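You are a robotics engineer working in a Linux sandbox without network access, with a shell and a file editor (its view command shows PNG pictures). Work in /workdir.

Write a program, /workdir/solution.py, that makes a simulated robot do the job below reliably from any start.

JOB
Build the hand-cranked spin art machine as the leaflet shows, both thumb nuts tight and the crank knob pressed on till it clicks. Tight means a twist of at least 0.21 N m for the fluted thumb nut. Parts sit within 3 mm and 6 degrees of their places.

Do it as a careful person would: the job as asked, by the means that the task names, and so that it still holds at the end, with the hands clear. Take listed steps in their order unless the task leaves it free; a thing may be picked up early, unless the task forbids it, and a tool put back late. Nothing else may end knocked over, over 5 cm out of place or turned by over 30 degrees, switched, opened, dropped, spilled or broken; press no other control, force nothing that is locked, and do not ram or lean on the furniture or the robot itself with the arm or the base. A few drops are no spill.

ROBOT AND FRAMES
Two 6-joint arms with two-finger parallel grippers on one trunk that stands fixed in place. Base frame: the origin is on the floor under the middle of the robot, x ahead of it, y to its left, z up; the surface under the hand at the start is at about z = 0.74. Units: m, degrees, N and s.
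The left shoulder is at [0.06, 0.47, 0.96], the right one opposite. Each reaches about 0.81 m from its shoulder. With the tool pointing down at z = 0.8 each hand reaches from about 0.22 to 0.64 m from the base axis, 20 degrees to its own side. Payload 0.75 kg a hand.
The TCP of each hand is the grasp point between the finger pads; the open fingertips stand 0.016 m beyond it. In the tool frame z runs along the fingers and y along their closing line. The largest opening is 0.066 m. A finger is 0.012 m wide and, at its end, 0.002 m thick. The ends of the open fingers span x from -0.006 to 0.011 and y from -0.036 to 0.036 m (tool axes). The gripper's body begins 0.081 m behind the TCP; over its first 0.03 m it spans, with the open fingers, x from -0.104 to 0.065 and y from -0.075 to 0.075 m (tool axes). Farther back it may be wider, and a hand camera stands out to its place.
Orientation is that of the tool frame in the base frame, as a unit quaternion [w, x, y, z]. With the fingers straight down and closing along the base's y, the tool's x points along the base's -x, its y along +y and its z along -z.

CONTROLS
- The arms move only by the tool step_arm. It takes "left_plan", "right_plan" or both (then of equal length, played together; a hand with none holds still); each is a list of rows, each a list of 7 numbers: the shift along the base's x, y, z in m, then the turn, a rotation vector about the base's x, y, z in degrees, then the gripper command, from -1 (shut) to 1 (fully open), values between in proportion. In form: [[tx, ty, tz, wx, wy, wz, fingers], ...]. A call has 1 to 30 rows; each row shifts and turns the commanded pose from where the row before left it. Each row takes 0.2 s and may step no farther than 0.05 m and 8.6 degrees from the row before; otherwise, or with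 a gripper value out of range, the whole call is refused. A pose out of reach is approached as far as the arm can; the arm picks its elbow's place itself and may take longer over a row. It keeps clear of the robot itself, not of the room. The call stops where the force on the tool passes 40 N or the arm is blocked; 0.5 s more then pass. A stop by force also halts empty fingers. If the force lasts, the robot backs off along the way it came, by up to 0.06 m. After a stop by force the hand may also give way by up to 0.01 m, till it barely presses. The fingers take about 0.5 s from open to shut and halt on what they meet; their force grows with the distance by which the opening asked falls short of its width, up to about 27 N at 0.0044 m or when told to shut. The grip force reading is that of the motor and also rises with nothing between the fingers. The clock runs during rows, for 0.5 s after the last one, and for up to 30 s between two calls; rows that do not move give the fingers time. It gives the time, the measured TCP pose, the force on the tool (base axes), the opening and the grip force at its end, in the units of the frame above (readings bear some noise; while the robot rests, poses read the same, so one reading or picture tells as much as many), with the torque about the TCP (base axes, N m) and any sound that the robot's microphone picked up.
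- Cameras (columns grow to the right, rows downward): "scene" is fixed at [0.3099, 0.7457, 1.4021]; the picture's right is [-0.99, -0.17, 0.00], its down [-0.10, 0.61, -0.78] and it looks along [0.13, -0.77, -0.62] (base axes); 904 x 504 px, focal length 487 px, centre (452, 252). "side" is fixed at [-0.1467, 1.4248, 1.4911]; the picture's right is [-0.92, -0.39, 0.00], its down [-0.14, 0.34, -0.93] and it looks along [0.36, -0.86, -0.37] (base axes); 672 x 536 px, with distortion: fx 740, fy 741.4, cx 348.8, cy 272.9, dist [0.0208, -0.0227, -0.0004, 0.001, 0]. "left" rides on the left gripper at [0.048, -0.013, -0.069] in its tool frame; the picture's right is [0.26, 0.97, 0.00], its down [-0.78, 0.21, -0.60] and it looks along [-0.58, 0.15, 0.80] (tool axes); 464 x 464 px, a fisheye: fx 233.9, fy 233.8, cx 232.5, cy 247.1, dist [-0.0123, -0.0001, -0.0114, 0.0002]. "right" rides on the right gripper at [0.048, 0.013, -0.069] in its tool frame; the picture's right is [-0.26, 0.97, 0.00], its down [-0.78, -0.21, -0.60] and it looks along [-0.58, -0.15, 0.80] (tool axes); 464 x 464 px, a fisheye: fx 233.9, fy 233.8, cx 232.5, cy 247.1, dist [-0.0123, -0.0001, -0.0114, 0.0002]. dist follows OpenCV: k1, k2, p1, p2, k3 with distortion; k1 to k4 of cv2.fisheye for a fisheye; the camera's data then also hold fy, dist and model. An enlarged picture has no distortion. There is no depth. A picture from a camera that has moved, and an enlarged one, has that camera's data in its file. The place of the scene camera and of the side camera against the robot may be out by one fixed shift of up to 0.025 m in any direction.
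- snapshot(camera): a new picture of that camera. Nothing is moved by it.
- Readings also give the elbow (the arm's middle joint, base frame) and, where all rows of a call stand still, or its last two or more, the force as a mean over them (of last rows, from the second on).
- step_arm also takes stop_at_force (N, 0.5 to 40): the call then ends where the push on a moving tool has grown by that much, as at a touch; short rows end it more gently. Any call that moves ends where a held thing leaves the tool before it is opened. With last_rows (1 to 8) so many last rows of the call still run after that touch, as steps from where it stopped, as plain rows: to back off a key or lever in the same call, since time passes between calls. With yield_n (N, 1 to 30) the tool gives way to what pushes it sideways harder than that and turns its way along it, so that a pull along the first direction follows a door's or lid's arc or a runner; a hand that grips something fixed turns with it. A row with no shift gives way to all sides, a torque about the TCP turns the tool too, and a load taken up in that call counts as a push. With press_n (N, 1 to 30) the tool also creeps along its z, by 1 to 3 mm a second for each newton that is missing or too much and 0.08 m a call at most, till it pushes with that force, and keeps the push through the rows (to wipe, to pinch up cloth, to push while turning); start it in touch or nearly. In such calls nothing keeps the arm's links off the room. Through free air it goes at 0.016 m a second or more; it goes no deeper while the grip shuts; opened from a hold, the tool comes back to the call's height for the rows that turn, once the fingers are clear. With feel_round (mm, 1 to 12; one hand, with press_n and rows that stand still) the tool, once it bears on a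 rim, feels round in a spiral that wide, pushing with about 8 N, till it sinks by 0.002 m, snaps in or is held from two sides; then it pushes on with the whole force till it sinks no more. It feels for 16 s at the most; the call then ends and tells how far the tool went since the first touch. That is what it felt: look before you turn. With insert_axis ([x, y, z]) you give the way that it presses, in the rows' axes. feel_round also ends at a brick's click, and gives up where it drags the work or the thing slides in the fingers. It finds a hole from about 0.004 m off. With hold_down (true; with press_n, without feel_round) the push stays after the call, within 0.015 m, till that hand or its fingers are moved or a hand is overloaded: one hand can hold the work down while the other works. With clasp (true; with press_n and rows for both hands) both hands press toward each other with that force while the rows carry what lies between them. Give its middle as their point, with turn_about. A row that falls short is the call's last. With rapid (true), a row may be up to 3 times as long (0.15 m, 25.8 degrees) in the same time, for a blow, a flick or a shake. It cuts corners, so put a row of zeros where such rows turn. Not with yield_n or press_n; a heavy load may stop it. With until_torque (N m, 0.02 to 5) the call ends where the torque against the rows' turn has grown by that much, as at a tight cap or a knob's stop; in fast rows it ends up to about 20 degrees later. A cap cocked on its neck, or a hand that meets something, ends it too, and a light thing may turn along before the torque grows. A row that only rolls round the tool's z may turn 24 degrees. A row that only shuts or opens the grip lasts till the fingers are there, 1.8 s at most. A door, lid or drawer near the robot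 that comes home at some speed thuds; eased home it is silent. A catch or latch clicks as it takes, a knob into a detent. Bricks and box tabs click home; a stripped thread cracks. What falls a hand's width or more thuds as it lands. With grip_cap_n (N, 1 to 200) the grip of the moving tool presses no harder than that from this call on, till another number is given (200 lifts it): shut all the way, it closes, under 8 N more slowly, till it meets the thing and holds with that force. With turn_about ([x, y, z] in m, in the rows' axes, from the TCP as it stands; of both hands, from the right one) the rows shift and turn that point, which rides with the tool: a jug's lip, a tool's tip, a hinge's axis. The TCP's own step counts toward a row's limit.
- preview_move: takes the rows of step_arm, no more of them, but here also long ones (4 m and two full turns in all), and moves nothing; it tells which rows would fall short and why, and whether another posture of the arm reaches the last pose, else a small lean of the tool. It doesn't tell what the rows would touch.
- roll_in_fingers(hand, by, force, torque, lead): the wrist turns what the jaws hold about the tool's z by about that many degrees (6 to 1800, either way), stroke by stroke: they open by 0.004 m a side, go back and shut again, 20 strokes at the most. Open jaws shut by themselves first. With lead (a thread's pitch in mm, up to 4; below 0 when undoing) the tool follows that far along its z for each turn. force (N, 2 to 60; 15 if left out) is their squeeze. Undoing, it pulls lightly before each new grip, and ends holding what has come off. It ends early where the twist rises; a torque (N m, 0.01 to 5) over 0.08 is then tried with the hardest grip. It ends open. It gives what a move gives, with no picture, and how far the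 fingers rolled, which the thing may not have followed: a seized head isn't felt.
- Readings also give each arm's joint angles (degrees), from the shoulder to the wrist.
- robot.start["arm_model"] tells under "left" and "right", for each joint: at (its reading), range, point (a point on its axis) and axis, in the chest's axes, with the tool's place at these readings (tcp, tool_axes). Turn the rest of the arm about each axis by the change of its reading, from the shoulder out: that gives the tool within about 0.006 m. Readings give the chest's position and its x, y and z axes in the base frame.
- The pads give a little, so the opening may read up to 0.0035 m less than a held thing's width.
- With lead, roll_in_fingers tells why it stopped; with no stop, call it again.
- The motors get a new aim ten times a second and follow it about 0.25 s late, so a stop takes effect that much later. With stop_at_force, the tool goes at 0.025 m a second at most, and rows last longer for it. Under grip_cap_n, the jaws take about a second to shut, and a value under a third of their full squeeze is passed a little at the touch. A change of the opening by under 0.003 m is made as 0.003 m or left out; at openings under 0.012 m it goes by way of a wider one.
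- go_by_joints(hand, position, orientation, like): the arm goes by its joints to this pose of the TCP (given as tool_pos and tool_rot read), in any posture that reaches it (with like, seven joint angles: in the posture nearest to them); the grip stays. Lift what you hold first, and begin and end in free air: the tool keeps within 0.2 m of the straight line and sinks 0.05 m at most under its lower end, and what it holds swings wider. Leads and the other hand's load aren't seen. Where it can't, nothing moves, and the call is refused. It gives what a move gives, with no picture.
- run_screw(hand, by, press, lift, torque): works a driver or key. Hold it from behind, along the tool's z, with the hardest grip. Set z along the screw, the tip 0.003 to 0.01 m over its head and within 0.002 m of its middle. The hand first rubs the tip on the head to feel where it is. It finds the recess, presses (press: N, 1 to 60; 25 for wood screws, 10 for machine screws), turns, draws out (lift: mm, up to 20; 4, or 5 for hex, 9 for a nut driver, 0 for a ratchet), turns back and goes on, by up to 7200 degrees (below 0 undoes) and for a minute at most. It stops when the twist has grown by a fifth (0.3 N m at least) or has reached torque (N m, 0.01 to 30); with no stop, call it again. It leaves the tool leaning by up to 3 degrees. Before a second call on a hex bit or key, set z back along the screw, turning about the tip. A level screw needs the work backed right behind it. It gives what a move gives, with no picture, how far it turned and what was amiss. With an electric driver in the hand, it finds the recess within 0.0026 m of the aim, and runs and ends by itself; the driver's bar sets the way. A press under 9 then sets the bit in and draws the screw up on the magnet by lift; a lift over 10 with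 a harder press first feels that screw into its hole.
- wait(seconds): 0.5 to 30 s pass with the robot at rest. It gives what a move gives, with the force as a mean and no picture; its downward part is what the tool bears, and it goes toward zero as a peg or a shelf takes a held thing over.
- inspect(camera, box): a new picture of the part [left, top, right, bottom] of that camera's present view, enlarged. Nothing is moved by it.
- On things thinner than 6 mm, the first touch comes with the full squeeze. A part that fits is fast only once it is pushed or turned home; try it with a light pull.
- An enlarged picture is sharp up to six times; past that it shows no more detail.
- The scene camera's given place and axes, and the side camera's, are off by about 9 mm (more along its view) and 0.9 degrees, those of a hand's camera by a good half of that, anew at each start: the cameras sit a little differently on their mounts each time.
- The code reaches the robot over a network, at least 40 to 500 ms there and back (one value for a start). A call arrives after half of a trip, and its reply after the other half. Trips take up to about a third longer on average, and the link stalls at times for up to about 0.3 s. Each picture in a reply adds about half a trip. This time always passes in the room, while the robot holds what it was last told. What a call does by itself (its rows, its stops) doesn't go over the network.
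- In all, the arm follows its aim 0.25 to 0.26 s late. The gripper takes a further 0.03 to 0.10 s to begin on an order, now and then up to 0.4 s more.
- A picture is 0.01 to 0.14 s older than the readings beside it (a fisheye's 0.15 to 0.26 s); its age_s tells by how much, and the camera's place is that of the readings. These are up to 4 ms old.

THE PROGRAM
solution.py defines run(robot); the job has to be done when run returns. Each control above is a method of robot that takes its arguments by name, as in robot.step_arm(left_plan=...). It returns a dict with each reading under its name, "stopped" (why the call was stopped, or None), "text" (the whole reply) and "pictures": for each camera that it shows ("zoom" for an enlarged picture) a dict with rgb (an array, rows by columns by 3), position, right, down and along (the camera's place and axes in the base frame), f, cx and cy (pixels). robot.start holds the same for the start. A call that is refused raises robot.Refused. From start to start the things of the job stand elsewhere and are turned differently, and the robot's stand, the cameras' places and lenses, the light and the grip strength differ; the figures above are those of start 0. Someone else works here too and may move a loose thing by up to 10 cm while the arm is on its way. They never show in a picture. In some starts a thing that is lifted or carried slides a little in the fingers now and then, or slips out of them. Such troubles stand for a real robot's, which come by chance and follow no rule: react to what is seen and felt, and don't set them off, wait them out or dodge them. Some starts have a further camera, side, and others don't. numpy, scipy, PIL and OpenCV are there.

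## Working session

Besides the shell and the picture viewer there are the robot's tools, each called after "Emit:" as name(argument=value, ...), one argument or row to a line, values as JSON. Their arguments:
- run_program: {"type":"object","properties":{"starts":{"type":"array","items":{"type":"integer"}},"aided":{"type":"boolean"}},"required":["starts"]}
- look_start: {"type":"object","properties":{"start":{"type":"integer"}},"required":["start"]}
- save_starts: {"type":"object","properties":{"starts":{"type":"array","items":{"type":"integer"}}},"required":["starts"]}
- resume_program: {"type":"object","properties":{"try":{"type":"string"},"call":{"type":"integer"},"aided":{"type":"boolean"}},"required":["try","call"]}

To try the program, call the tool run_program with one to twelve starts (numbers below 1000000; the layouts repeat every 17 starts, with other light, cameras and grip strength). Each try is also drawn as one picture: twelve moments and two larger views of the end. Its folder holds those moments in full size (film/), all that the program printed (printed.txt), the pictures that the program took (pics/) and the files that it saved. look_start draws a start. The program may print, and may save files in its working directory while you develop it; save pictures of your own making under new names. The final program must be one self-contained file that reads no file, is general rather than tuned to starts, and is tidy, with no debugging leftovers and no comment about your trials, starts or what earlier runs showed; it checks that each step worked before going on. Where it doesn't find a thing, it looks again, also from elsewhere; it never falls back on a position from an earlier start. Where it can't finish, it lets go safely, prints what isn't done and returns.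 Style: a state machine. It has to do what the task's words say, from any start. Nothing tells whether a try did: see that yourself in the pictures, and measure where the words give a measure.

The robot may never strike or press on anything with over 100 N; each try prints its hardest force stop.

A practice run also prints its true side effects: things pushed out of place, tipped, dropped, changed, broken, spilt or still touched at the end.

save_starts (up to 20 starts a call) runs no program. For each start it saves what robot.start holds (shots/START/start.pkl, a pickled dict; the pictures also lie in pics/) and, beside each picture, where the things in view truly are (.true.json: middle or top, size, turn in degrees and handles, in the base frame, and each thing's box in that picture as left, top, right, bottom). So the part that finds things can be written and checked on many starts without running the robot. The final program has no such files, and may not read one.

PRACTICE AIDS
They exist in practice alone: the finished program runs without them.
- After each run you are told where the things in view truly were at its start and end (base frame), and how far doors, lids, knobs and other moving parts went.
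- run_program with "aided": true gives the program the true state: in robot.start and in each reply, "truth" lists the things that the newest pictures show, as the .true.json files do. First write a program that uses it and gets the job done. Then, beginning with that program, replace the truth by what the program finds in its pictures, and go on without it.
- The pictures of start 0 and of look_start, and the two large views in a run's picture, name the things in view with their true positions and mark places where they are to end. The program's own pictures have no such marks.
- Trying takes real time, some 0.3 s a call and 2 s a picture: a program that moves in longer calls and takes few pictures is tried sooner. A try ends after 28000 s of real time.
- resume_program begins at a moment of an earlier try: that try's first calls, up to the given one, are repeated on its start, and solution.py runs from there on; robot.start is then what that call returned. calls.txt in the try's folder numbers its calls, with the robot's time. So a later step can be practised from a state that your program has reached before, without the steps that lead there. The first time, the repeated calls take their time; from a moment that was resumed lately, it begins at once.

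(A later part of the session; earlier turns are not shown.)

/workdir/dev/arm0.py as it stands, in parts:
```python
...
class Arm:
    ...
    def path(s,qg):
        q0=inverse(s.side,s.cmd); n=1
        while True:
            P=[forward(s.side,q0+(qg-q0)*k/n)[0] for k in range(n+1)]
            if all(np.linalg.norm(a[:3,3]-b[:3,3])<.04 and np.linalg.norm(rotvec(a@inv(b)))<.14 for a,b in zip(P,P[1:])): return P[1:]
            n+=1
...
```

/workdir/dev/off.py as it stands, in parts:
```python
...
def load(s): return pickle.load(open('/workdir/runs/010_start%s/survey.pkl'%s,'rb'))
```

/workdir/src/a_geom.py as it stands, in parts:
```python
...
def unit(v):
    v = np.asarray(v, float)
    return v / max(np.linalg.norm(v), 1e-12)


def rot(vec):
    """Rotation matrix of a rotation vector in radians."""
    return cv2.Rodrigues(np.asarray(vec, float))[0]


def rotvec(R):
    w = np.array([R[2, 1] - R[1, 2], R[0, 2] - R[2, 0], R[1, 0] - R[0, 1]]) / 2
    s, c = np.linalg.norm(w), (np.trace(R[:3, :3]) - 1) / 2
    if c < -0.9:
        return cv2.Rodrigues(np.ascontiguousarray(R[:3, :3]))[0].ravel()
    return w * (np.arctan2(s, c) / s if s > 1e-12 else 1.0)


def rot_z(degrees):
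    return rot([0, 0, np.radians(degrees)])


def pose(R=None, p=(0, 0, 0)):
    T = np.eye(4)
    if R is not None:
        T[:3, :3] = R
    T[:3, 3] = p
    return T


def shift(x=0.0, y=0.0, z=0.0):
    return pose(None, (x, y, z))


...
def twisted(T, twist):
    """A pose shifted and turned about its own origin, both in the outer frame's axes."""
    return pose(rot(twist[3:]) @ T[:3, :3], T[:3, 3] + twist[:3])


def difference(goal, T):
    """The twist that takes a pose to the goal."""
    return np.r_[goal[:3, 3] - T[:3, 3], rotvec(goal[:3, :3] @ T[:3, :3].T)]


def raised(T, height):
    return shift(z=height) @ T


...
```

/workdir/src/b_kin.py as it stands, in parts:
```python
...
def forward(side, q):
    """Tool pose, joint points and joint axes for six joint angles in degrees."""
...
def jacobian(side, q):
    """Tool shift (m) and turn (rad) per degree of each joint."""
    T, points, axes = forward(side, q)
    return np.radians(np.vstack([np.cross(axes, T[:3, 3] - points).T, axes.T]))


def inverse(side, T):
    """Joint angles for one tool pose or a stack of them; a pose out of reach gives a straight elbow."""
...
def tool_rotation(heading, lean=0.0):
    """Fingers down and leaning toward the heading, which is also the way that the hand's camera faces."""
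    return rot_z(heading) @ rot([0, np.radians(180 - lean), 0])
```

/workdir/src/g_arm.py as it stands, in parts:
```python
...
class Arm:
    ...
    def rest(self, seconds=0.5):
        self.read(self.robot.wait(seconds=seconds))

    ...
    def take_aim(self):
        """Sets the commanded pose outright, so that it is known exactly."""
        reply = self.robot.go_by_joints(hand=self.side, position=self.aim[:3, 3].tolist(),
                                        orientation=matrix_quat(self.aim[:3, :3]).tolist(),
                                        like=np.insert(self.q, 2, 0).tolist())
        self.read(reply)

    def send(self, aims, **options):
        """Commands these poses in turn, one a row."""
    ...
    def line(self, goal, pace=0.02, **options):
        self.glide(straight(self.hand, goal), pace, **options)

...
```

```bash
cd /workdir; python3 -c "
import pickle,numpy as np
np.set_printoptions(precision=2,suppress=True,linewidth=150)
o=pickle.load(open('runs/013_start11/x1.pkl','rb'))
print(o[0])
for c,q in o: print(c-o[0][0], q-o[0][1], q-c)
"; cat dev/harness.py
```

```text
(array([57.19, 53.05, 40.17,  1.74, 77.44, -3.53]), array([57.1 , 53.52, 41.78,  1.78, 76.88, -3.79]))
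[0. 0. 0. 0. 0. 0.] [0. 0. 0. 0. 0. 0.] [-0.08  0.48  1.6   0.04 -0.56 -0.26]
[ 0.04  0.04 -0.04  0.04  0.04  0.04] [ 0.    0.02 -0.07  0.02 -0.01  0.  ] [-0.12  0.45  1.57  0.02 -0.61 -0.3 ]
[ 0.08  0.08 -0.08  0.08  0.08  0.08] [ 0.01  0.03 -0.11  0.02 -0.    0.  ] [-0.16  0.43  1.57 -0.02 -0.64 -0.34]
[ 0.12  0.12 -0.12  0.12  0.12  0.12] [ 0.1   0.04 -0.11  0.01  0.    0.1 ] [-0.11  0.4   1.62 -0.07 -0.68 -0.28]
[ 0.16  0.16 -0.16  0.16  0.16  0.16] [ 0.19  0.04 -0.12  0.   -0.02  0.19] [-0.06  0.36  1.64 -0.12 -0.74 -0.22]
[ 0.2  0.2 -0.2  0.2  0.2  0.2] [ 0.2   0.05 -0.12  0.01 -0.03  0.2 ] [-0.09  0.33  1.68 -0.15 -0.79 -0.26]
[ 0.24  0.24 -0.24  0.24  0.24  0.24] [ 0.31  0.14 -0.77  0.01  0.59  0.31] [-0.02  0.38  1.07 -0.19 -0.21 -0.19]
[ 0.28  0.28 -0.28  0.28  0.28  0.28] [ 0.43  0.29 -1.09 -0.    0.76  0.38] [ 0.07  0.49  0.79 -0.24 -0.08 -0.16]
[ 0.32  0.32 -0.32  0.32  0.32  0.32] [ 0.43  0.3  -1.1  -0.    0.75  0.38] [ 0.03  0.46  0.82 -0.28 -0.13 -0.2 ]
[ 0.36  0.36 -0.36  0.36  0.36  0.36] [ 0.48  0.36 -1.19  0.03  0.8   0.44] [ 0.04  0.48  0.78 -0.29 -0.12 -0.17]
[ 0.4  0.4 -0.4  0.4  0.4  0.4] [ 0.54  0.33 -1.13  0.05  0.79  0.52] [ 0.05  0.41  0.87 -0.31 -0.17 -0.13]
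[ 0.44  0.44 -0.44  0.44  0.44  0.44] [ 0.61  0.35 -1.14  0.03  0.78  0.61] [ 0.08  0.39  0.9  -0.37 -0.22 -0.09]
[ 0.48  0.48 -0.48  0.48  0.48  0.48] [ 0.67  0.36 -1.11  0.03  0.72  0.64] [ 0.11  0.36  0.98 -0.41 -0.32 -0.1 ]
[ 0.52  0.52 -0.52  0.52  0.52  0.52] [ 0.69  0.76 -1.77  0.42  1.3   0.63] [ 0.08  0.72  0.35 -0.06  0.22 -0.15]
[ 0.56  0.56 -0.56  0.56  0.56  0.56] [ 0.69  0.78 -1.83  0.41  1.34  0.63] [ 0.04  0.7   0.33 -0.1   0.22 -0.19]
[ 0.56  0.56 -0.56  0.56  0.56  0.56] [ 0.69  0.8  -1.88  0.41  1.37  0.63] [ 0.04  0.72  0.28 -0.11  0.26 -0.19]
[ 0.56  0.56 -0.56  0.56  0.56  0.56] [ 0.69  0.82 -1.91  0.42  1.37  0.63] [ 0.04  0.74  0.26 -0.1   0.26 -0.19]
[ 0.71  0.71 -0.71  0.71  0.71  0.71] [ 0.8   0.84 -1.94  0.42  1.38  0.73] [ 0.01  0.61  0.37 -0.25  0.11 -0.23]
[ 0.86  0.86 -0.86  0.86  0.86  0.86] [ 0.98  1.04 -2.09  0.8   1.63  0.93] [ 0.04  0.66  0.37 -0.02  0.21 -0.19]
[ 1.01  1.01 -1.01  1.01  1.01  1.01] [ 1.08  1.07 -2.1   0.84  1.58  1.03] [-0.02  0.54  0.51 -0.13  0.01 -0.24]
[ 1.16  1.16 -1.16  1.16  1.16  1.16] [ 1.32  1.08 -2.08  0.83  1.51  1.18] [ 0.08  0.4   0.68 -0.29 -0.21 -0.24]
[ 1.31  1.31 -1.31  1.31  1.31  1.31] [ 1.33  1.28 -2.1   1.23  1.59  1.23] [-0.06  0.45  0.81 -0.04 -0.28 -0.34]
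[ 1.46  1.46 -1.46  1.46  1.46  1.46] [ 1.58  1.28 -2.08  1.23  1.61  1.44] [ 0.03  0.3   0.98 -0.19 -0.41 -0.28]
[ 1.41  1.26 -1.36  1.41  1.4   1.4 ] [ 1.59  1.3  -2.08  1.19  1.61  1.45] [ 0.09  0.51  0.88 -0.18 -0.34 -0.21]
[ 1.36  1.06 -1.26  1.36  1.34  1.34] [ 1.59  1.33 -2.35  1.21  2.    1.45] [ 0.14  0.75  0.51 -0.11  0.1  -0.14]
[ 1.31  0.86 -1.16  1.31  1.28  1.28] [ 1.59  1.35 -2.77  1.2   2.34  1.4 ] [ 0.19  0.97 -0.01 -0.07  0.5  -0.14]
[ 1.26  0.66 -1.06  1.26  1.22  1.22] [ 1.57  1.36 -1.78  1.22  1.43  1.62] [ 0.22  1.17  0.88  0.   -0.35  0.14]
[ 1.21  0.46 -0.96  1.21  1.16  1.16] [ 1.56  1.36 -1.9   1.2   1.71  1.62] [ 0.26  1.38  0.67  0.03 -0.01  0.2 ]
[ 1.16  0.26 -0.86  1.16  1.1   1.1 ] [ 1.43  1.34 -2.11  1.22  1.98  1.51] [0.18 1.56 0.35 0.1  0.32 0.15]
[ 1.11  0.06 -0.76  1.11  1.04  1.04] [ 1.4   1.28 -1.97  1.15  1.63  1.5 ] [0.21 1.7  0.4  0.08 0.03 0.2 ]
[ 1.06 -0.14 -0.66  1.06  0.98  0.98] [ 1.34  1.3  -1.98  1.16  1.61  1.51] [0.2  1.92 0.28 0.14 0.07 0.28]
[ 1.01 -0.34 -0.56  1.01  0.92  0.92] [ 1.26  1.27 -1.99  1.08  1.62  1.48] [0.17 2.08 0.17 0.11 0.14 0.31]
[ 0.96 -0.54 -0.46  0.96  0.86  0.86] [ 1.18  1.23 -2.    1.13  1.63  1.39] [0.13 2.25 0.06 0.21 0.21 0.27]
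[ 0.91 -0.74 -0.36  0.91  0.8   0.8 ] [ 1.1   1.2  -1.99  1.1   1.85  1.36] [ 0.1   2.42 -0.03  0.24  0.49  0.3 ]
[ 0.86 -0.94 -0.26  0.86  0.74  0.74] [ 1.09  0.85 -1.3   0.91  1.11  1.3 ] [ 0.15  2.27  0.56  0.09 -0.19  0.3 ]
[ 0.81 -1.14 -0.16  0.81  0.68  0.68] [ 1.09  0.84 -1.36  0.89  1.31  1.3 ] [0.2  2.45 0.4  0.12 0.08 0.36]
[ 0.76 -1.34 -0.06  0.76  0.62  0.62] [ 1.    0.66 -1.39  0.91  1.3   0.8 ] [ 0.16  2.48  0.27  0.19  0.12 -0.08]
[ 0.76 -1.34 -0.06  0.76  0.62  0.62] [ 1.    0.54 -1.34  0.91  1.28  0.8 ] [ 0.15  2.36  0.32  0.19  0.1  -0.08]
[ 0.76 -1.34 -0.06  0.76  0.62  0.62] [ 0.99  0.35 -1.26  0.87  1.25  0.8 ] [ 0.15  2.17  0.4   0.15  0.07 -0.07]
"""Dev harness: logging, checkpoints, resume. Settings in /workdir/dev/ctl.json: {"resume": [folder, n], "stop": done, "setbacks": n}"""
import sys,os,json,time,io,traceback; sys.path[:0]=['/workdir/src','/workdir/dev']
os.environ.setdefault('OMP_NUM_THREADS','1')
import pickle
import l_task, i_world, f_belief, e_vision, g_arm
from l_task import *
cv2.setNumThreads(1)
np.set_printoptions(precision=1,suppress=True,linewidth=250)
REG={**{'S'+k:v for k,v in SHAPES.items()},**{'Q'+k:v for k,v in SQUARES.items()},'F1':FINGERS[1],'F-1':FINGERS[-1],'palm':PALM,'deck':DECK,'stand':LEAFLET_STAND}
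BACK={id(v):k for k,v in REG.items()}
class P(pickle.Pickler):
    def persistent_id(s,o):
        if isinstance(o,Proxy): return 'robot'
        if isinstance(o,View): return ('view',o.white,o.size,o.f,o.middle,o.fisheye,getattr(o,'radii',None) if o.fisheye else None)
        return BACK.get(id(o))
class U(pickle.Unpickler):
    robot=None
    def persistent_load(s,k):
        if isinstance(k,tuple):
            v=View.__new__(View); _,v.white,v.size,v.f,v.middle,v.fisheye,v.radii=k; v.angles=np.linspace(0,1.45,3000); return v
        return s.robot if k=='robot' else REG[k]
def loadp(path,robot=None):
    u=U(open(path,'rb')); u.robot=robot; return u.load()
class Halt(Exception): pass
class Proxy:
    def __init__(s,r,n=0): s.r,s.n,s.start,s.Refused,s.t,s.texts=r,n,r.start,r.Refused,0,open('texts.txt','w')
    def __getattr__(s,k):
        f=getattr(s.r,k)
        def g(**a):
            s.n+=1
            try: r=f(**a)
            except s.Refused as e: log('REFUSED',k,e); raise
            s.t=r.get('t',s.t) or s.t
            for p in r.get('pictures',{}).values(): p['n']=s.n
            if 'truth' in r: s.truth=r['truth']
            if k not in('snapshot','inspect'):
                extra=' | '.join(l for l in r['text'].split('\n') if not l.startswith(('left_','right_','chest','t:')))
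                print(s.n,k,{x:y for x,y in a.items() if 'plan' not in x},extra,[(x,y) for x,y in r.items() if 'sound' in x],file=s.texts,flush=True)
                if r.get('stopped') or k=='roll_in_fingers' or 'press_n' in a or any(w in extra for w in('thud','click','crack')): log('  !',k,extra[:400])
            return r
        return g
LOG=None; R=None; FITS=[]
def log(*a): print('%d %.0fs'%(R.n,R.t),*a,file=LOG,flush=True)
def mm(x): return np.asarray(x)*1e3
def tw(x): return np.r_[x[:3]*1e3,np.degrees(x[3:])]
_v=View.__init__
def vinit(s,p,white=None): _v(s,p,white); s.n=p.get('n',0); s.meta={k:v for k,v in p.items() if k!='rgb'}
View.__init__=vinit
def snap(tag,views,camera,subjects,things):
    FITS.append(dict(n=R.n,tag=tag,views=[(v.n,v.meta,v.white) for v in views],camera=camera,sub=[(t.kind,t.pose,BACK.get(id(t.shape))) for t in subjects],things=[(t.kind,t.pose,BACK.get(id(t.shape))) for t in things if t not in subjects]))
def wrap(cls,name,after,before=None):
    f=getattr(cls,name)
    def g(s,*a,**k):
        b=before(s,*a,**k) if before else None
        r=f(s,*a,**k); after(s,r,b,*a,**k); return r
    setattr(cls,name,g)
def _obs(W,r,b,arm,views,subs):
    if subs:
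        log('  obs',arm.side[0],'d',tw(difference(arm.hand,b)),' '.join('%s%s:%.0f'%('' if t in r else '~',t.kind,t.score*100) for t in subs)); snap('obs',views,arm.camera,subs,W.scene(arm))
wrap(World,'observe',_obs,lambda W,arm,v,s:arm.hand)
def _hold(W,r,b,arm,views):
    d=difference(inv(arm.grasp),inv(b)); log('  hold',r,'%.0f'%(arm.held.score*100),'moved(tool)',tw(d),'open %.1f'%(arm.opening*1e3)); sc=W.scene(arm); snap('hold',views,arm.camera,[arm.held],sc)
wrap(World,'check_hold',_hold,lambda W,arm,v:arm.grasp)
wrap(World,'discover',lambda W,r,b,arm,k:log('  found',[(t.kind,round(t.score*100),tuple(np.round(t.pose[:2,3]*1e3).astype(int).tolist())) for t in r],'missing',W.missing()))
wrap(World,'find_square',lambda W,r,b,arm,g:log('  square',r,'%.1f'%g.square,'vs base %.1f'%((yaw(g.pose)+g.square-yaw(W.base.pose)+45)%90-45)))
wrap(World,'look',lambda W,r,b,arm:[log('  doubted',t.kind,mm(t.pose[:2,3])) for t in W.things if t.doubted and t not in b],lambda W,arm:[t for t in W.things if t.doubted])
wrap(World,'find_leaflet',lambda W,r,b,arm:log('  leaflet',W.leaflet and mm(W.leaflet.pose[:2,3]-W.base.pose[:2,3])))
wrap(Arm,'calibrate_mount',lambda a,r,b:log('  mount',r))
wrap(Arm,'home_in',lambda a,r,b,goal,point,*x,**k:R.n>b and log('  home %.1f in %d'%(r*1e3,R.n-b),tw(difference(a.hand@shift(*point),goal@shift(*point)))),lambda a,*x,**k:R.n)
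def off(B): return tw(difference(B.arm.hand@inv(B.arm.grasp),B.goal))
wrap(Builder,'sink',lambda B,r,b,h,*x:log('  sink to %.1f short %.1f'%(h*1e3,r*1e3),off(B),'F',B.arm.force))
wrap(Builder,'wiggle',lambda B,r,b,h,*x:log('  wiggle %.1f short %.1f'%(h*1e3,r*1e3),off(B),'F',B.arm.force))
def _mv(B,m,b):
    if m.part: log('  plan %.1f'%m.cost,m.arm.side,m.part.kind,mm(m.part.pose[:2,3]),'lean %.0f'%(180-tilt(m.part.pose@m.grasp.taken)),'seat' if m.spot is None else 'spot %s'%mm(m.spot[:2,3]),'cpu %.1f'%(time.process_time()-b))
wrap(Builder,'best_move',_mv,lambda B:time.process_time())
_fa=e_vision.fit_alone
def fa(views,camera,thing,things,root,rounds=4):
    b=thing.pose; r=_fa(views,camera,thing,things,root,rounds); log('  alone',thing.kind,'%.0f'%(r.overall*100),tw(difference(thing.pose,b))); snap('alone',views,camera,[thing],things); return r
l_task.fit_alone=fa
def run(robot):
    global LOG,R
    ctl=json.load(open('/workdir/dev/ctl.json')); LOG=open('log.txt','w'); os.makedirs('ck',exist_ok=True); R=Proxy(robot)
    if ctl.get('resume'):
        folder,n=ctl['resume']; R.n=n; B,name=loadp('/workdir/runs/%s/ck/%d.pkl'%(folder,n),R); state=getattr(B,name); exec(ctl.get('exec',''),globals(),{'B':B})
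        if ctl.get('state'): state=getattr(B,ctl['state'])
    else: B=Builder(R); state=B.calibrate
    setbacks=0; t0=time.time()
    try:
        while state:
            name=state.__name__
            if name in('choose','insert','tighten','press','release','take','survey','check','finish'): P(open('ck/%d.pkl'%R.n,'wb')).dump((B,name))
            if B.done>=ctl.get('stop',99) or setbacks>=ctl.get('setbacks',99): break
            log(name.upper(),B.done,B.step.kind)
            try: state=state()
            except (Setback,robot.Refused) as e:
                log('SETBACK',e); B.trouble,state=e,B.recover; setbacks+=1
    except Exception: log('CRASH',traceback.format_exc())
    log('END done',B.done,'real %.0f cpu %.0f'%(time.time()-t0,time.process_time())); pickle.dump(FITS,open('fits.pkl','wb'))
```

```bash
cd /workdir; export OMP_NUM_THREADS=1; python3 -c "
import sys; sys.path[:0]=['src']
from b_kin import *
import pickle
np.set_printoptions(precision=2,suppress=True,linewidth=150)
o=pickle.load(open('runs/013_start11/x1.pkl','rb'))
T0=forward('left',o[0][1])[0]; C0=forward('left',o[0][0])[0]
print(T0[:3,3]); print(jacobian('left',o[0][1])[:3]*1e3)
def tw(x): return np.r_[x[:3]*1e3,np.degrees(x[3:])]
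for c,q in o[:26]: print(tw(difference(forward('left',c)[0],C0)), tw(difference(forward('left',q)[0],T0)))
"; tail -5 runs/013_start11/texts.txt; cat runs/012_start11/log.txt | sed -n '/TAKE/,$p' | head -40
```

```text
[ 0.38 -0.04  0.86]
[[ -8.89  -0.9   -2.14  -2.84  -1.9    0.  ]
 [ -5.62   1.39   3.31  -1.85   2.89  -0.  ]
 [ -0.   -10.52  -5.69   0.11  -0.47   0.  ]]
[0. 0. 0. 0. 0. 0.] [0. 0. 0. 0. 0. 0.]
[-0.5  -0.26 -0.21  0.01  0.06  0.  ] [ 0.07 -0.3   0.25 -0.07 -0.02 -0.  ]
[-1.   -0.52 -0.42  0.02  0.12  0.  ] [ 0.08 -0.4   0.28 -0.08 -0.02 -0.  ]
[-1.5  -0.79 -0.63  0.03  0.18  0.  ] [-0.72 -0.86  0.17 -0.06 -0.01  0.  ]
[-1.99 -1.05 -0.84  0.04  0.25  0.  ] [-1.4  -1.46  0.29 -0.1  -0.03  0.01]
[-2.49 -1.31 -1.05  0.05  0.31  0.  ] [-1.5  -1.54  0.21 -0.1  -0.03  0.  ]
[-2.99 -1.57 -1.26  0.06  0.37  0.  ] [-2.37 -2.36  2.64 -0.05  0.03 -0.02]
[-3.49 -1.83 -1.47  0.07  0.43  0.  ] [-3.22 -3.39  2.76 -0.05  0.03 -0.08]
[-3.99 -2.09 -1.68  0.08  0.49  0.  ] [-3.24 -3.45  2.77 -0.06  0.02 -0.08]
[-4.5  -2.34 -1.89  0.09  0.55  0.  ] [-3.72 -3.84  2.61 -0.06  0.07 -0.07]
[-5.   -2.6  -2.1   0.1   0.61  0.  ] [-4.32 -4.08  2.58 -0.06  0.1  -0.04]
[-5.5  -2.86 -2.31  0.11  0.67  0.  ] [-4.87 -4.42  2.38 -0.05  0.1  -0.02]
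[-6.   -3.12 -2.52  0.12  0.74  0.  ] [-5.43 -4.86  2.16 -0.07  0.1  -0.06]
[-6.5  -3.37 -2.73  0.13  0.8   0.  ] [-6.74 -5.58  1.53 -0.01  0.59 -0.08]
[-7.   -3.63 -2.94  0.14  0.86  0.  ] [-6.7  -5.64  1.63 -0.01  0.59 -0.08]
[-7.   -3.63 -2.94  0.14  0.86  0.  ] [-6.68 -5.64  1.66 -0.    0.59 -0.08]
[-7.   -3.63 -2.94  0.14  0.86  0.  ] [-6.65 -5.72  1.62 -0.01  0.59 -0.08]
[-8.89 -4.58 -3.72  0.18  1.09  0.  ] [-7.64 -6.42  1.56 -0.02  0.6  -0.09]
[-10.78  -5.53  -4.5    0.22   1.32   0.  ] [-10.71  -7.56   0.25   0.02   1.11  -0.05]
[-12.68  -6.47  -5.28   0.26   1.55   0.  ] [-11.63  -8.3    0.01  -0.02   1.15  -0.05]
[-14.57  -7.4   -6.06   0.31   1.77   0.  ] [-13.72  -9.72  -0.2   -0.05   1.13  -0.14]
[-16.48  -8.32  -6.84   0.35   2.     0.  ] [-15.23 -10.04  -2.1   -0.05   1.61  -0.08]
[-18.38  -9.23  -7.61   0.4    2.23   0.  ] [-17.52 -11.23  -2.21  -0.02   1.66  -0.11]
[-17.71  -8.99  -6.05   0.29   2.1   -0.01] [-17.53 -11.17  -2.4    0.02   1.64  -0.12]
[-17.03  -8.75  -4.48   0.18   1.96  -0.02] [-17.79 -10.92  -1.44   0.14   1.74  -0.13]
[-16.36  -8.5   -2.92   0.07   1.83  -0.03] [-17.54 -11.24   0.66   0.09   1.69  -0.2 ]
117 step_arm {} left joints allow a turn about the tool's z of: [170.0, -170.0] []
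118 step_arm {} left joints allow a turn about the tool's z of: [170.0, -170.0] []
119 step_arm {} left joints allow a turn about the tool's z of: [170.0, -170.0] []
120 step_arm {} left joints allow a turn about the tool's z of: [170.0, -170.0] []
121 wait {'seconds': 5}  []
67 90s TAKE 0 bush
68 93s   home 1.6 in 1 [ 1.2 -0.4 -1.   0.  -0.7  0.1]
72 96s   obs l d [-0.1  0.1 -0.3 -0.  -0.  -0. ] bush:87
79 102s   hold True 84 moved(tool) [-0.2 -0.1 -0.3  0.3 -0.1 -0.1] open 18.7
79 102s CARRY 0 bush
80 107s INSERT 0 bush
83 108s   hold True 88 moved(tool) [ 0.   0.  -0.1 -0.  -0.2  0. ] open 18.7
83 108s   obs l d [ 1.9 -0.9 -0.4  0.  -0.1 -0. ] base:93
86 112s   home 0.5 in 2 [ 0.4  0.   0.4  0.1 -0.3 -0.1]
87 113s   sink to 25.0 short 8.6 [ 1.  -2.5 33.6 -0.7 -0.5 -0.1] F [-1.3  0.6 10.5]
88 119s   wiggle 25.0 short 7.1 [ 1.  -1.9 32.1 -0.4 -0.5 -0.2] F [ 2.7 -4.7  0.3]
88 119s SETBACK the bush does not go on
88 119s RECOVER 0 bush
89 120s CARRY 0 bush
90 122s INSERT 0 bush
93 123s   hold True 89 moved(tool) [ 2.1  0.1 -1.6 -0.6 21.1  1.2] open 18.3
93 123s   obs l d [ 0.2 -0.1 -0.   0.  -0.   0. ] base:94
96 127s   home 0.3 in 2 [-0.2 -0.1 -0.1  0.1  0.2  0.2]
97 129s   sink to 25.0 short 9.5 [ 0.8 -2.1 34.5 -0.6 -0.1  0.2] F [-3.6  4.8 13.1]
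98 134s   wiggle 25.0 short 8.7 [ 1.4 -2.7 33.7 -0.7 -0.5 -0.1] F [ 2.1 -2.8 -1. ]
98 134s SETBACK the bush does not go on
98 134s RECOVER 0 bush
99 136s CARRY 0 bush
100 137s INSERT 0 bush
103 138s   hold True 81 moved(tool) [ 0.4  0.3 -0.8  0.2 10.2 -0.2] open 18.3
103 138s   obs l d [ 1.2  0.2 -0.5 -0.  -0.  -0. ] base:83
110 146s   home 0.8 in 6 [ 0.6 -0.5 -0.   0.1 -0.2  0.1]
111 148s   sink to 25.0 short 8.1 [ 1.2 -1.4 33.1 -0.7 -0.5  0. ] F [-8.  12.6 15.9]
112 154s   wiggle 25.0 short 3.4 [ 1.3 -0.3 28.4 -0.4 -0.1 -0.2] F [ 7.8 -9.  -4.7]
113 156s   sink to -2.0 short 5.0 [ 2.5 -2.8  3.  -0.7 -0.5 -0. ] F [-1.6  4.   8.2]
114 161s   wiggle -3.0 short 6.1 [ 2.5 -2.6  3.1 -0.8 -0.6 -0. ] F [  9.5 -10.6  -6.2]
115 167s   wiggle -3.0 short 6.1 [ 2.5 -2.4  3.1 -0.6 -0.5 -0.5] F [  8.2 -10.4  -5.9]
115 167s SETBACK the bush does not go home
115 167s END done 0 real 180 cpu 18
```

```bash
cd /workdir; export OMP_NUM_THREADS=1; python3 -c "
import sys; sys.path[:0]=['src']
from b_kin import *
import pickle
np.set_printoptions(precision=2,suppress=True,linewidth=150)
o=pickle.load(open('runs/013_start11/x1.pkl','rb'))
C=[forward('left',c)[0] for c,q in o]
for th,r0 in ((0.5,0.27),):
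  R=rot(unit(difference(C[5],C[0])[3:])*np.radians(r0))@C[0][:3,:3]; last=C[0]
  for (c,q),T in zip(o,C):
    for f in (.5,1):
        M=twisted(last,difference(T,last)*f)
        if np.degrees(np.linalg.norm(rotvec(M[:3,:3]@R.T)))>th: R=M[:3,:3]
    last=T
    a=inverse('left',pose(R,T[:3,3])); print(a-o[0][0],q-o[0][1],q-a)
"
```

```text
[-0.07  0.24 -0.47  0.21  0.42 -0.07] [0. 0. 0. 0. 0. 0.] [-0.02  0.24  2.08 -0.17 -0.98 -0.19]
[-0.01  0.22 -0.4   0.2   0.36 -0.01] [ 0.    0.02 -0.07  0.02 -0.01  0.  ] [-0.07  0.27  1.94 -0.14 -0.93 -0.25]
[ 0.04  0.21 -0.34  0.19  0.31  0.04] [ 0.01  0.03 -0.11  0.02 -0.    0.  ] [-0.12  0.3   1.83 -0.13 -0.87 -0.3 ]
[ 0.1   0.19 -0.27  0.19  0.25  0.1 ] [ 0.1   0.04 -0.11  0.01  0.    0.1 ] [-0.09  0.33  1.76 -0.13 -0.81 -0.26]
[ 0.15  0.18 -0.2   0.18  0.19  0.15] [ 0.19  0.04 -0.12  0.   -0.02  0.19] [-0.05  0.34  1.68 -0.13 -0.77 -0.22]
[ 0.21  0.16 -0.13  0.17  0.14  0.21] [ 0.2   0.05 -0.12  0.01 -0.03  0.2 ] [-0.1   0.36  1.61 -0.12 -0.72 -0.27]
[ 0.27  0.15 -0.06  0.16  0.08  0.27] [ 0.31  0.14 -0.77  0.01  0.59  0.31] [-0.04  0.47  0.89 -0.11 -0.05 -0.21]
[0.32 0.14 0.01 0.15 0.03 0.32] [ 0.43  0.29 -1.09 -0.    0.76  0.38] [ 0.02  0.64  0.5  -0.11  0.17 -0.2 ]
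[ 0.38  0.12  0.08  0.14 -0.03  0.38] [ 0.43  0.3  -1.1  -0.    0.75  0.38] [-0.03  0.66  0.43 -0.1   0.22 -0.25]
[ 0.43  0.11  0.14  0.13 -0.08  0.43] [ 0.48  0.36 -1.19  0.03  0.8   0.44] [-0.03  0.73  0.27 -0.06  0.33 -0.25]
[ 0.49  0.09  0.21  0.12 -0.14  0.49] [ 0.54  0.33 -1.13  0.05  0.79  0.52] [-0.04  0.72  0.26 -0.04  0.37 -0.22]
[ 0.55  0.08  0.28  0.12 -0.19  0.54] [ 0.61  0.35 -1.14  0.03  0.78  0.61] [-0.02  0.76  0.18 -0.05  0.42 -0.19]
[ 0.6   0.06  0.35  0.11 -0.25  0.6 ] [ 0.67  0.36 -1.11  0.03  0.72  0.64] [-0.01  0.78  0.15 -0.04  0.41 -0.22]
[ 0.53  0.49 -0.46  0.5   0.47  0.53] [ 0.69  0.76 -1.77  0.42  1.3   0.63] [ 0.08  0.75  0.29 -0.04  0.27 -0.16]
[ 0.58  0.48 -0.39  0.49  0.42  0.58] [ 0.69  0.78 -1.83  0.41  1.34  0.63] [ 0.02  0.78  0.16 -0.03  0.36 -0.21]
[ 0.58  0.48 -0.39  0.49  0.42  0.58] [ 0.69  0.8  -1.88  0.41  1.37  0.63] [ 0.02  0.8   0.12 -0.04  0.4  -0.21]
[ 0.58  0.48 -0.39  0.49  0.42  0.58] [ 0.69  0.82 -1.91  0.42  1.37  0.63] [ 0.02  0.82  0.09 -0.03  0.4  -0.21]
[ 0.79  0.42 -0.13  0.46  0.2   0.79] [ 0.8   0.84 -1.94  0.42  1.38  0.73] [-0.08  0.9  -0.21  0.    0.61 -0.31]
[ 0.86  0.86 -0.86  0.86  0.86  0.86] [ 0.98  1.04 -2.09  0.8   1.63  0.93] [ 0.04  0.66  0.37 -0.02  0.21 -0.19]
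[ 1.07  0.8  -0.59  0.83  0.64  1.06] [ 1.08  1.07 -2.1   0.84  1.58  1.03] [-0.07  0.75  0.09  0.05  0.38 -0.3 ]
[ 1.28  0.74 -0.32  0.8   0.43  1.27] [ 1.32  1.08 -2.08  0.83  1.51  1.18] [-0.04  0.83 -0.15  0.07  0.52 -0.35]
[ 1.34  1.2  -1.1   1.22  1.12  1.34] [ 1.33  1.28 -2.1   1.23  1.59  1.23] [-0.09  0.56  0.6   0.05 -0.09 -0.37]
[ 1.55  1.14 -0.82  1.19  0.9   1.54] [ 1.58  1.28 -2.08  1.23  1.61  1.44] [-0.06  0.62  0.34  0.08  0.15 -0.35]
[ 1.48  1.16 -1.16  1.2   1.23  1.48] [ 1.59  1.3  -2.08  1.19  1.61  1.45] [ 0.02  0.62  0.69  0.03 -0.17 -0.29]
[ 1.41  1.18 -1.51  1.21  1.55  1.43] [ 1.59  1.33 -2.35  1.21  2.    1.45] [ 0.09  0.63  0.76  0.05 -0.11 -0.23]
[ 1.34  1.21 -1.86  1.21  1.88  1.38] [ 1.59  1.35 -2.77  1.2   2.34  1.4 ] [ 0.16  0.62  0.69  0.03 -0.09 -0.24]
[ 1.27  1.24 -2.21  1.22  2.21  1.32] [ 1.57  1.36 -1.78  1.22  1.43  1.62] [ 0.21  0.6   2.04  0.04 -1.34  0.04]
[ 1.21  0.46 -0.96  1.21  1.16  1.16] [ 1.56  1.36 -1.9   1.2   1.71  1.62] [ 0.26  1.38  0.67  0.03 -0.01  0.2 ]
[ 1.14  0.48 -1.3   1.22  1.48  1.11] [ 1.43  1.34 -2.11  1.22  1.98  1.51] [ 0.2   1.34  0.79  0.04 -0.06  0.14]
[ 1.07  0.51 -1.65  1.22  1.81  1.05] [ 1.4   1.28 -1.97  1.15  1.63  1.5 ] [ 0.25  1.25  1.29 -0.03 -0.74  0.19]
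[ 1.06 -0.14 -0.66  1.06  0.98  0.98] [ 1.34  1.3  -1.98  1.16  1.61  1.51] [0.2  1.92 0.28 0.14 0.07 0.28]
[ 0.99 -0.12 -1.    1.07  1.3   0.92] [ 1.26  1.27 -1.99  1.08  1.62  1.48] [ 0.19  1.86  0.61  0.05 -0.24  0.3 ]
[ 0.92 -0.1  -1.34  1.08  1.62  0.87] [ 1.18  1.23 -2.    1.13  1.63  1.39] [ 0.17  1.81  0.94  0.09 -0.55  0.26]
[ 0.91 -0.74 -0.36  0.91  0.8   0.8 ] [ 1.1   1.2  -1.99  1.1   1.85  1.36] [ 0.1   2.42 -0.03  0.24  0.49  0.3 ]
[ 0.84 -0.72 -0.69  0.92  1.12  0.74] [ 1.09  0.85 -1.3   0.91  1.11  1.3 ] [ 0.17  2.05  1.    0.03 -0.57  0.3 ]
[ 0.77 -0.7  -1.03  0.93  1.44  0.69] [ 1.09  0.84 -1.36  0.89  1.31  1.3 ] [ 0.24  2.02  1.27  0.   -0.68  0.36]
[ 0.76 -1.34 -0.06  0.76  0.62  0.62] [ 1.    0.66 -1.39  0.91  1.3   0.8 ] [ 0.16  2.48  0.27  0.19  0.12 -0.08]
[ 0.76 -1.34 -0.06  0.76  0.62  0.62] [ 1.    0.54 -1.34  0.91  1.28  0.8 ] [ 0.15  2.36  0.32  0.19  0.1  -0.08]
[ 0.76 -1.34 -0.06  0.76  0.62  0.62] [ 0.99  0.35 -1.26  0.87  1.25  0.8 ] [ 0.15  2.17  0.4   0.15  0.07 -0.07]
```

```bash
cd /workdir; cat > dev/x1.py <<'EOF'
from harness import *
import harness
def go(B):
    a=B.arm; a.line(raised(a.hand,.06)); a.rest(); out=[]
    def rec(tag,qc): out.append((tag,qc.copy(),a.q.copy(),np.r_[a.force,a.reply[a.side+'_moment']],a.reply['t']))
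    def T(q): return forward(a.side,q)[0]
    q0=inverse(a.side,a.aim); d=np.array([1,1,-1,1,1,1.])
    for mode in ('shift','roll','gbj'):
        a.send([T(q0-3*d)]*2); a.send([T(q0-1.5*d),T(q0),T(q0)]); qc=q0.copy(); rec(mode,qc)
        for k in range(16):
            if mode=='shift':
                aim=shift(-.0003,.0,-.0003)@a.aim; a.send([aim]*2); qc=inverse(a.side,aim)
            else:
                qc=qc+.05*d
                if mode=='roll': a.send([T(qc)@pose(rot_z(1.5)),T(qc)])
                else: a.aim=T(qc); a.take_aim()
            rec(mode,qc)
    pickle.dump(out,open('x1.pkl','wb'))
EOF
```

```text
(no output)
```

Emit:
resume_program(
  try="012_start11",
  call=80,
)

```text
start 11: the program ran to its end; ended at 164 s after 56 calls; force stops 0; side effects: sa bush2 is still touched; picture: runs/014_start11/film.png
truly, at the start (base frame, m): spin art base middle [0.384, 0.05, 0.777], turned -90.0 degrees; brass bush middle [0.283, 0.197, 0.744], turned 15.0 degrees; brass bush middle [0.212, 0.079, 0.744], turned -7.0 degrees; brass bush middle [0.272, 0.075, 0.744], turned -125.0 degrees; crank gear middle [0.546, -0.234, 0.767], turned -84.0 degrees; double gear middle [0.397, -0.319, 0.755], turned -89.0 degrees; spindle gear middle [0.482, -0.413, 0.775], turned 108.0 degrees; spacer pillar middle [0.225, 0.022, 0.76], turned 27.0 degrees; spacer pillar middle [0.347, -0.228, 0.76], turned -146.0 degrees; bridge bar middle [0.543, 0.051, 0.75], turned -89.0 degrees; spin paint bottle middle [0.234, -0.479, 0.784], turned -9.0 degrees; spin paint bottle middle [0.563, -0.414, 0.784], turned 140.0 degrees; splash bowl middle [0.327, 0.381, 0.766], turned -87.0 degrees; canvas cradle middle [0.356, -0.505, 0.752],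 turned 21.0 degrees; mini canvas middle [0.275, -0.339, 0.748], turned 44.0 degrees; guard ring middle [0.558, 0.433, 0.748], turned 66.0 degrees
truly, at the end (base frame, m): spin art base middle [0.384, 0.05, 0.777], turned -90.0 degrees; brass bush middle [0.283, 0.197, 0.744], turned 15.0 degrees; brass bush middle [0.212, 0.079, 0.744], turned -7.0 degrees; brass bush middle [0.379, -0.042, 0.879], turned -50.0 degrees; crank gear middle [0.546, -0.234, 0.767], turned -84.0 degrees; double gear middle [0.397, -0.319, 0.755], turned -89.0 degrees; spindle gear middle [0.482, -0.413, 0.775], turned 108.0 degrees; spacer pillar middle [0.225, 0.022, 0.76], turned 27.0 degrees; spacer pillar middle [0.347, -0.228, 0.76], turned -146.0 degrees; bridge bar middle [0.543, 0.051, 0.75], turned -89.0 degrees; spin paint bottle middle [0.234, -0.479, 0.784], turned -9.0 degrees; spin paint bottle middle [0.563, -0.414, 0.784], turned 140.0 degrees; splash bowl middle [0.327, 0.381, 0.766], turned -87.0 degrees; canvas cradle middle [0.356, -0.505, 0.752], turned 21.0 degrees; mini canvas middle [0.275, -0.339, 0.748], turned 44.0 degrees; guard ring middle [0.558, 0.433, 0.748], turned 66.0 degrees
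```

```bash
cd /workdir; export OMP_NUM_THREADS=1; python3 -c "
import sys; sys.path[:0]=['src']
from b_kin import *
import pickle
np.set_printoptions(precision=2,suppress=True,linewidth=170)
o=pickle.load(open('runs/014_start11/x1.pkl','rb'))
def tw(x): return np.r_[x[:3]*1e3,np.degrees(x[3:])]
m=None
for i,(tag,c,q,F,t) in enumerate(o):
    if tag!=m: m=tag; c0,q0=c,q; print(tag,t,c)
    if i%17 in(0,1,2,3,4,5,6,7,8,10,12,14,16): print(q-c, tw(difference(forward('left',q)[0],forward('left',q0)[0]))[:3] if tag=='shift' else q-q0, (jacobian('left',q).T@F*57.3).round(1))
print(t)
"; tail -1 runs/014_start11/texts.txt
```

```text
shift 111.9 [56.71 50.93 38.53  1.24 80.2  -4.07]
[ 0.23  0.07  1.46 -0.23 -0.52 -0.24] [0. 0. 0.] [ 0.1  2.9  5.3 -0.1  4.3 -0. ]
[ 0.2   0.18  1.19 -0.22 -0.37 -0.26] [ 0.12 -0.13  0.07] [ 0.6 -0.   1.8  0.   2.1 -0.1]
[ 0.17  0.25  1.   -0.22 -0.26 -0.29] [ 0.12 -0.13 -0.02] [ 0.6  0.7  2.1  0.1  2.  -0. ]
[ 0.14  0.3   1.03 -0.17 -0.33 -0.19] [-0.01 -0.13 -0.92] [-0.6 -2.2 -2.3 -0.3 -1.1 -0. ]
[ 0.12  0.4   0.83 -0.17 -0.21 -0.21] [ 0.01 -0.15 -1.16] [ 0.7 -1.9 -2.   0.1 -1.1 -0.1]
[ 0.1   0.47  0.93 -0.18 -0.22 -0.23] [-0.32  0.3  -2.75] [-0.3 -2.6 -2.7 -0.1 -1.5 -0. ]
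[ 0.08  0.55  0.75 -0.18 -0.11 -0.26] [-0.32  0.31 -2.92] [-0.1 -1.7 -2.  -0.1 -1.2 -0.1]
[ 0.05  0.61  1.28 -0.2  -0.37 -0.28] [-0.94  1.44 -6.86] [ 0.3 -1.1 -1.7  0.  -1.2 -0.1]
[ 0.02  0.68  1.1  -0.15 -0.26 -0.26] [-1.    1.35 -6.85] [ 0.2 -0.3  0.2 -0.1  0.5 -0. ]
[ 0.01  0.8   0.81 -0.13 -0.18 -0.16] [-1.21  0.86 -7.03] [ 0.  -2.4 -3.2  0.  -2.1 -0. ]
[-0.04  0.92  0.51 -0.12 -0.   -0.21] [-1.24  0.86 -7.25] [-0.1 -1.6 -2.5 -0.  -1.8 -0. ]
[-0.09  0.99  0.84 -0.08 -0.24 -0.26] [ -1.79   1.5  -10.39] [ 0.6 -1.8 -3.5  0.1 -2.7 -0. ]
[-0.09  1.1   0.55 -0.05 -0.06 -0.29] [ -2.27   1.22 -10.61] [-0.6 -1.1 -2.5 -0.2 -2.  -0. ]
roll 131.1 [56.71 50.93 38.53  1.24 80.2  -4.07]
[ 0.2   0.15  1.55 -0.09 -0.73 -0.03] [0. 0. 0. 0. 0. 0.] [-0.2  2.9  5.4 -0.2  4.3 -0.1]
[ 0.16  0.13  1.55 -0.06 -0.72 -0.08] [ 0.01  0.03 -0.05  0.08  0.06  0.  ] [0.2 1.3 3.  0.1 2.6 0. ]
[ 0.09  0.07  1.59  0.08 -0.68 -0.3 ] [-0.01  0.02 -0.06  0.27  0.15 -0.17] [ 0.1  1.3  3.1  0.   2.7 -0. ]
[ 0.05  0.49  0.72  0.02  0.03 -0.16] [ 0.    0.49 -0.98  0.26  0.91  0.02] [ 0.1  0.5  2.4 -0.   2.5 -0. ]
[-0.    0.44  0.78 -0.03 -0.09 -0.11] [ 0.    0.5  -0.97  0.26  0.84  0.12] [ 0.6  1.8  3.8  0.2  3.2 -0. ]
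[-0.05  0.4   0.83  0.04 -0.13 -0.29] [-0.    0.5  -0.97  0.38  0.85 -0.01] [ 0.1 -0.8 -0.2  0.   0.4 -0.1]
[-0.11  0.39  0.87  0.09 -0.24 -0.12] [-0.01  0.55 -0.98  0.48  0.79  0.21] [-0.2 -1.  -0.6 -0.1  0.  -0. ]
[-0.15  0.37  0.9   0.11 -0.29 -0.33] [ 0.    0.58 -1.    0.55  0.79  0.05] [-0.2 -1.1 -0.7  0.  -0.   0. ]
[-0.13  0.3   1.29  0.13 -0.48 -0.12] [ 0.07  0.55 -0.66  0.63  0.65  0.31] [ 0.4 -1.7 -2.4  0.2 -1.6 -0. ]
[-0.19  0.25  1.57  0.11 -0.71 -0.11] [ 0.11  0.61 -0.48  0.7   0.52  0.42] [-0.1  0.6  1.9 -0.1  1.7 -0. ]
[-0.1   0.23  1.25  0.14 -0.4  -0.12] [ 0.3   0.68 -0.9   0.83  0.93  0.52] [ 0.  -0.9  0.4 -0.   1.1 -0. ]
[-0.13  0.14  1.79  0.13 -0.77 -0.42] [ 0.37  0.69 -0.46  0.92  0.66  0.32] [-0.   2.   3.9 -0.1  3.2  0. ]
[-0.07  0.19  1.38  0.09 -0.41 -0.11] [ 0.53  0.84 -0.97  0.98  1.12  0.73] [-0.6  1.9  4.2 -0.2  3.6  0. ]
gbj 150.5 [56.71 50.93 38.53  1.24 80.2  -4.07]
[ 0.07  0.08  1.58  0.03 -0.7  -0.09] [0. 0. 0. 0. 0. 0.] [ 0.5  2.4  5.1 -0.   4.3 -0. ]
[ 0.02  0.03  1.63 -0.02 -0.75 -0.14] [0. 0. 0. 0. 0. 0.] [ 0.2  1.8  3.  -0.1  2.3 -0. ]
[-0.05  0.54  0.58 -0.02  0.02 -0.13] [-0.02  0.56 -1.1   0.05  0.82  0.06] [-0.5  2.8  5.1 -0.1  4.2  0. ]
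[-0.08  0.64  0.35 -0.13  0.28 -0.17] [-0.    0.71 -1.38 -0.02  1.13  0.07] [-0.1  0.6  2.6  0.1  2.7 -0. ]
[-0.13  0.69  0.36 -0.16  0.26 -0.22] [-0.    0.82 -1.41  0.01  1.16  0.06] [ 0.3  2.6  5.1  0.   4.3 -0. ]
[-0.18  0.68  0.36 -0.21  0.22 -0.27] [-0.    0.85 -1.46  0.01  1.17  0.07] [-0.2  2.9  5.3 -0.2  4.3 -0. ]
[-0.12  0.67  0.36 -0.26  0.19 -0.22] [ 0.11  0.89 -1.51  0.01  1.19  0.17] [ 0.3 -1.2 -0.1  0.1  0.7 -0. ]
[-0.06  0.59  0.47 -0.32  0.12 -0.16] [ 0.22  0.86 -1.45 -0.    1.17  0.28] [-0.2 -1.2 -0.6 -0.1  0.  -0.1]
[-0.1   0.54  0.56 -0.37  0.01 -0.21] [ 0.23  0.87 -1.41 -0.    1.12  0.28] [-0.6 -1.5 -0.8 -0.2  0.  -0. ]
[-0.06  0.78  0.17 -0.13  0.38 -0.24] [ 0.37  1.21 -1.91  0.34  1.58  0.35] [ 0.3  3.1  5.4 -0.1  4.4 -0. ]
[-0.15  0.71  0.28 -0.24  0.26 -0.21] [ 0.38  1.23 -1.9   0.32  1.57  0.48] [-0.2  2.5  4.3 -0.2  3.6 -0. ]
[-0.14  0.61  0.35 -0.28  0.19 -0.21] [ 0.49  1.24 -1.92  0.38  1.59  0.58] [ 0.2  1.2  3.4 -0.   3.3 -0. ]
[-0.09  0.55  0.46 -0.36  0.11 -0.19] [ 0.64  1.27 -1.92  0.41  1.61  0.7 ] [-0.2 -0.7  0.6 -0.1  1.2 -0.1]
164.0
136 go_by_joints {'hand': 'left', 'position': [0.37928324007901726, -0.04455263516365501, 0.9049910660440585], 'orientation': [0.06591968470098218, 0.5029406123762231, 0.8601266056325333, -0.05373600166191663], 'like': [57.409134900715635, 52.251561660804214, 0.0, 38.19560725619689, 1.716879028675068, 81.10235007649433, -3.488923399143459]}  []
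```

```bash
cd /workdir; cat > dev/x1.py <<'EOF'
from harness import *
import harness
def go(B):
    a=B.arm; a.line(raised(a.hand,.08)); out=[]
    def rec(tag): out.append((tag,a.aim.copy(),a.q.copy(),np.r_[a.force,a.reply[a.side+'_moment']],a.reply['t']))
    a.line(pose(tool_rotation(0),(.52,.47,.92)),.04)
    for tag,d,n in (('y',[0,.0003,0,0,0,0],22),('x',[.0004,0,0,0,0,0],30),('z',[0,0,-.0007,0,0,0],30),('p',[0,0,0,0,.002,0],18),('r',[.0,0,0,.002,0,0],18)):
        d=np.array(d); a.send([twisted(a.aim,-30*d)]*2); a.send([twisted(a.aim,15*d),twisted(a.aim,30*d),twisted(a.aim,30*d)]); rec(tag)
        for s in [1]*10+[-1]*n:
            a.send([twisted(a.aim,s*d)]); rec(tag)
    pickle.dump(out,open('x1.pkl','wb'))
EOF
```

```text
(no output)
```

Emit:
resume_program(
  try="012_start11",
  call=80,
)

```text
start 11: the program ran to its end; ended at 266 s after 180 calls; force stops 0; side effects: sa bush2 is still touched; picture: runs/015_start11/film.png
truly, at the start (base frame, m): spin art base middle [0.384, 0.05, 0.777], turned -90.0 degrees; brass bush middle [0.283, 0.197, 0.744], turned 15.0 degrees; brass bush middle [0.212, 0.079, 0.744], turned -7.0 degrees; brass bush middle [0.272, 0.075, 0.744], turned -125.0 degrees; crank gear middle [0.546, -0.234, 0.767], turned -84.0 degrees; double gear middle [0.397, -0.319, 0.755], turned -89.0 degrees; spindle gear middle [0.482, -0.413, 0.775], turned 108.0 degrees; spacer pillar middle [0.225, 0.022, 0.76], turned 27.0 degrees; spacer pillar middle [0.347, -0.228, 0.76], turned -146.0 degrees; bridge bar middle [0.543, 0.051, 0.75], turned -89.0 degrees; spin paint bottle middle [0.234, -0.479, 0.784], turned -9.0 degrees; spin paint bottle middle [0.563, -0.414, 0.784], turned 140.0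 degrees; splash bowl middle [0.327, 0.381, 0.766], turned -87.0 degrees; canvas cradle middle [0.356, -0.505, 0.752], turned 21.0 degrees; mini canvas middle [0.275, -0.339, 0.748], turned 44.0 degrees; guard ring middle [0.558, 0.433, 0.748], turned 66.0 degrees
truly, at the end (base frame, m): spin art base middle [0.384, 0.05, 0.777], turned -90.0 degrees; brass bush middle [0.283, 0.197, 0.744], turned 15.0 degrees; brass bush middle [0.212, 0.079, 0.744], turned -7.0 degrees; brass bush middle [0.513, 0.469, 0.915], turned 4.0 degrees; crank gear middle [0.546, -0.234, 0.767], turned -84.0 degrees; double gear middle [0.397, -0.319, 0.755], turned -89.0 degrees; spindle gear middle [0.482, -0.413, 0.775], turned 108.0 degrees; spacer pillar middle [0.225, 0.022, 0.76], turned 27.0 degrees; spacer pillar middle [0.347, -0.228, 0.76], turned -146.0 degrees; bridge bar middle [0.543, 0.051, 0.75], turned -89.0 degrees; spin paint bottle middle [0.234, -0.479, 0.784], turned -9.0 degrees; spin paint bottle middle [0.563, -0.414, 0.784], turned 140.0 degrees; splash bowl middle [0.327, 0.381, 0.766], turned -87.0 degrees; canvas cradle middle [0.356, -0.505, 0.752], turned 21.0 degrees; mini canvas middle [0.275, -0.339, 0.748], turned 44.0 degrees; guard ring middle [0.558, 0.433, 0.748], turned 66.0 degrees
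```

```bash
cd /workdir; export OMP_NUM_THREADS=1; cat > dev/plot.py <<'EOF'
import numpy as np, cv2
COL=[(200,0,0),(0,0,220),(0,150,0),(0,140,200),(160,0,160),(90,90,90)]
def panel(series,title='',w=300,h=190):
    im=np.full((h,w,3),255,np.uint8); ys=np.concatenate([np.asarray(s,float) for s in series]); lo,hi=ys.min(),ys.max(); hi=max(hi,lo+1e-3)
    n=max(len(s) for s in series)
    for s,c in zip(series,COL):
        p=np.c_[8+np.arange(len(s))*(w-16)/max(n-1,1),h-8-(np.asarray(s)-lo)/(hi-lo)*(h-30)].astype(np.int32)
        cv2.polylines(im,[p],False,c,1,cv2.LINE_AA); [cv2.circle(im,tuple(map(int,x)),1,c,-1) for x in p]
    cv2.putText(im,'%s [%.2f, %.2f]'%(title,lo,hi),(4,13),0,.42,(0,0,0),1,cv2.LINE_AA); cv2.rectangle(im,(0,0),(w-1,h-1),(180,180,180)); return im
def grid(rows,path='/workdir/dev/m.png'): cv2.imwrite(path,np.vstack([np.hstack(r) for r in rows]))
EOF
python3 -c "
import sys; sys.path[:0]=['src','dev']
from b_kin import *
from plot import *
import pickle
o=pickle.load(open('runs/015_start11/x1.pkl','rb')); rows=[]
for tag in 'yxzpr':
    d=[x for x in o if x[0]==tag]; c=np.array([inverse('left',x[1]) for x in d]); q=np.array([x[2] for x in d]); print(c[0].round(1))
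    rows.append([panel([c[:,j]-c[0,j],q[:,j]-c[0,j]],tag+' q%d'%(j+1)) for j in range(5)])
grid(rows)
"
```

```text
[-0.7 24.4 81.7  1.  73.5 -1.7]
[-0.3 24.4 81.7  1.  73.5 -1.3]
[-0.3 22.9 84.1  1.  72.6 -1.3]
[-0.3 22.2 82.5  1.  74.9 -1.3]
[-0.3 21.6 83.5  1.  73.6 -1.3]
```

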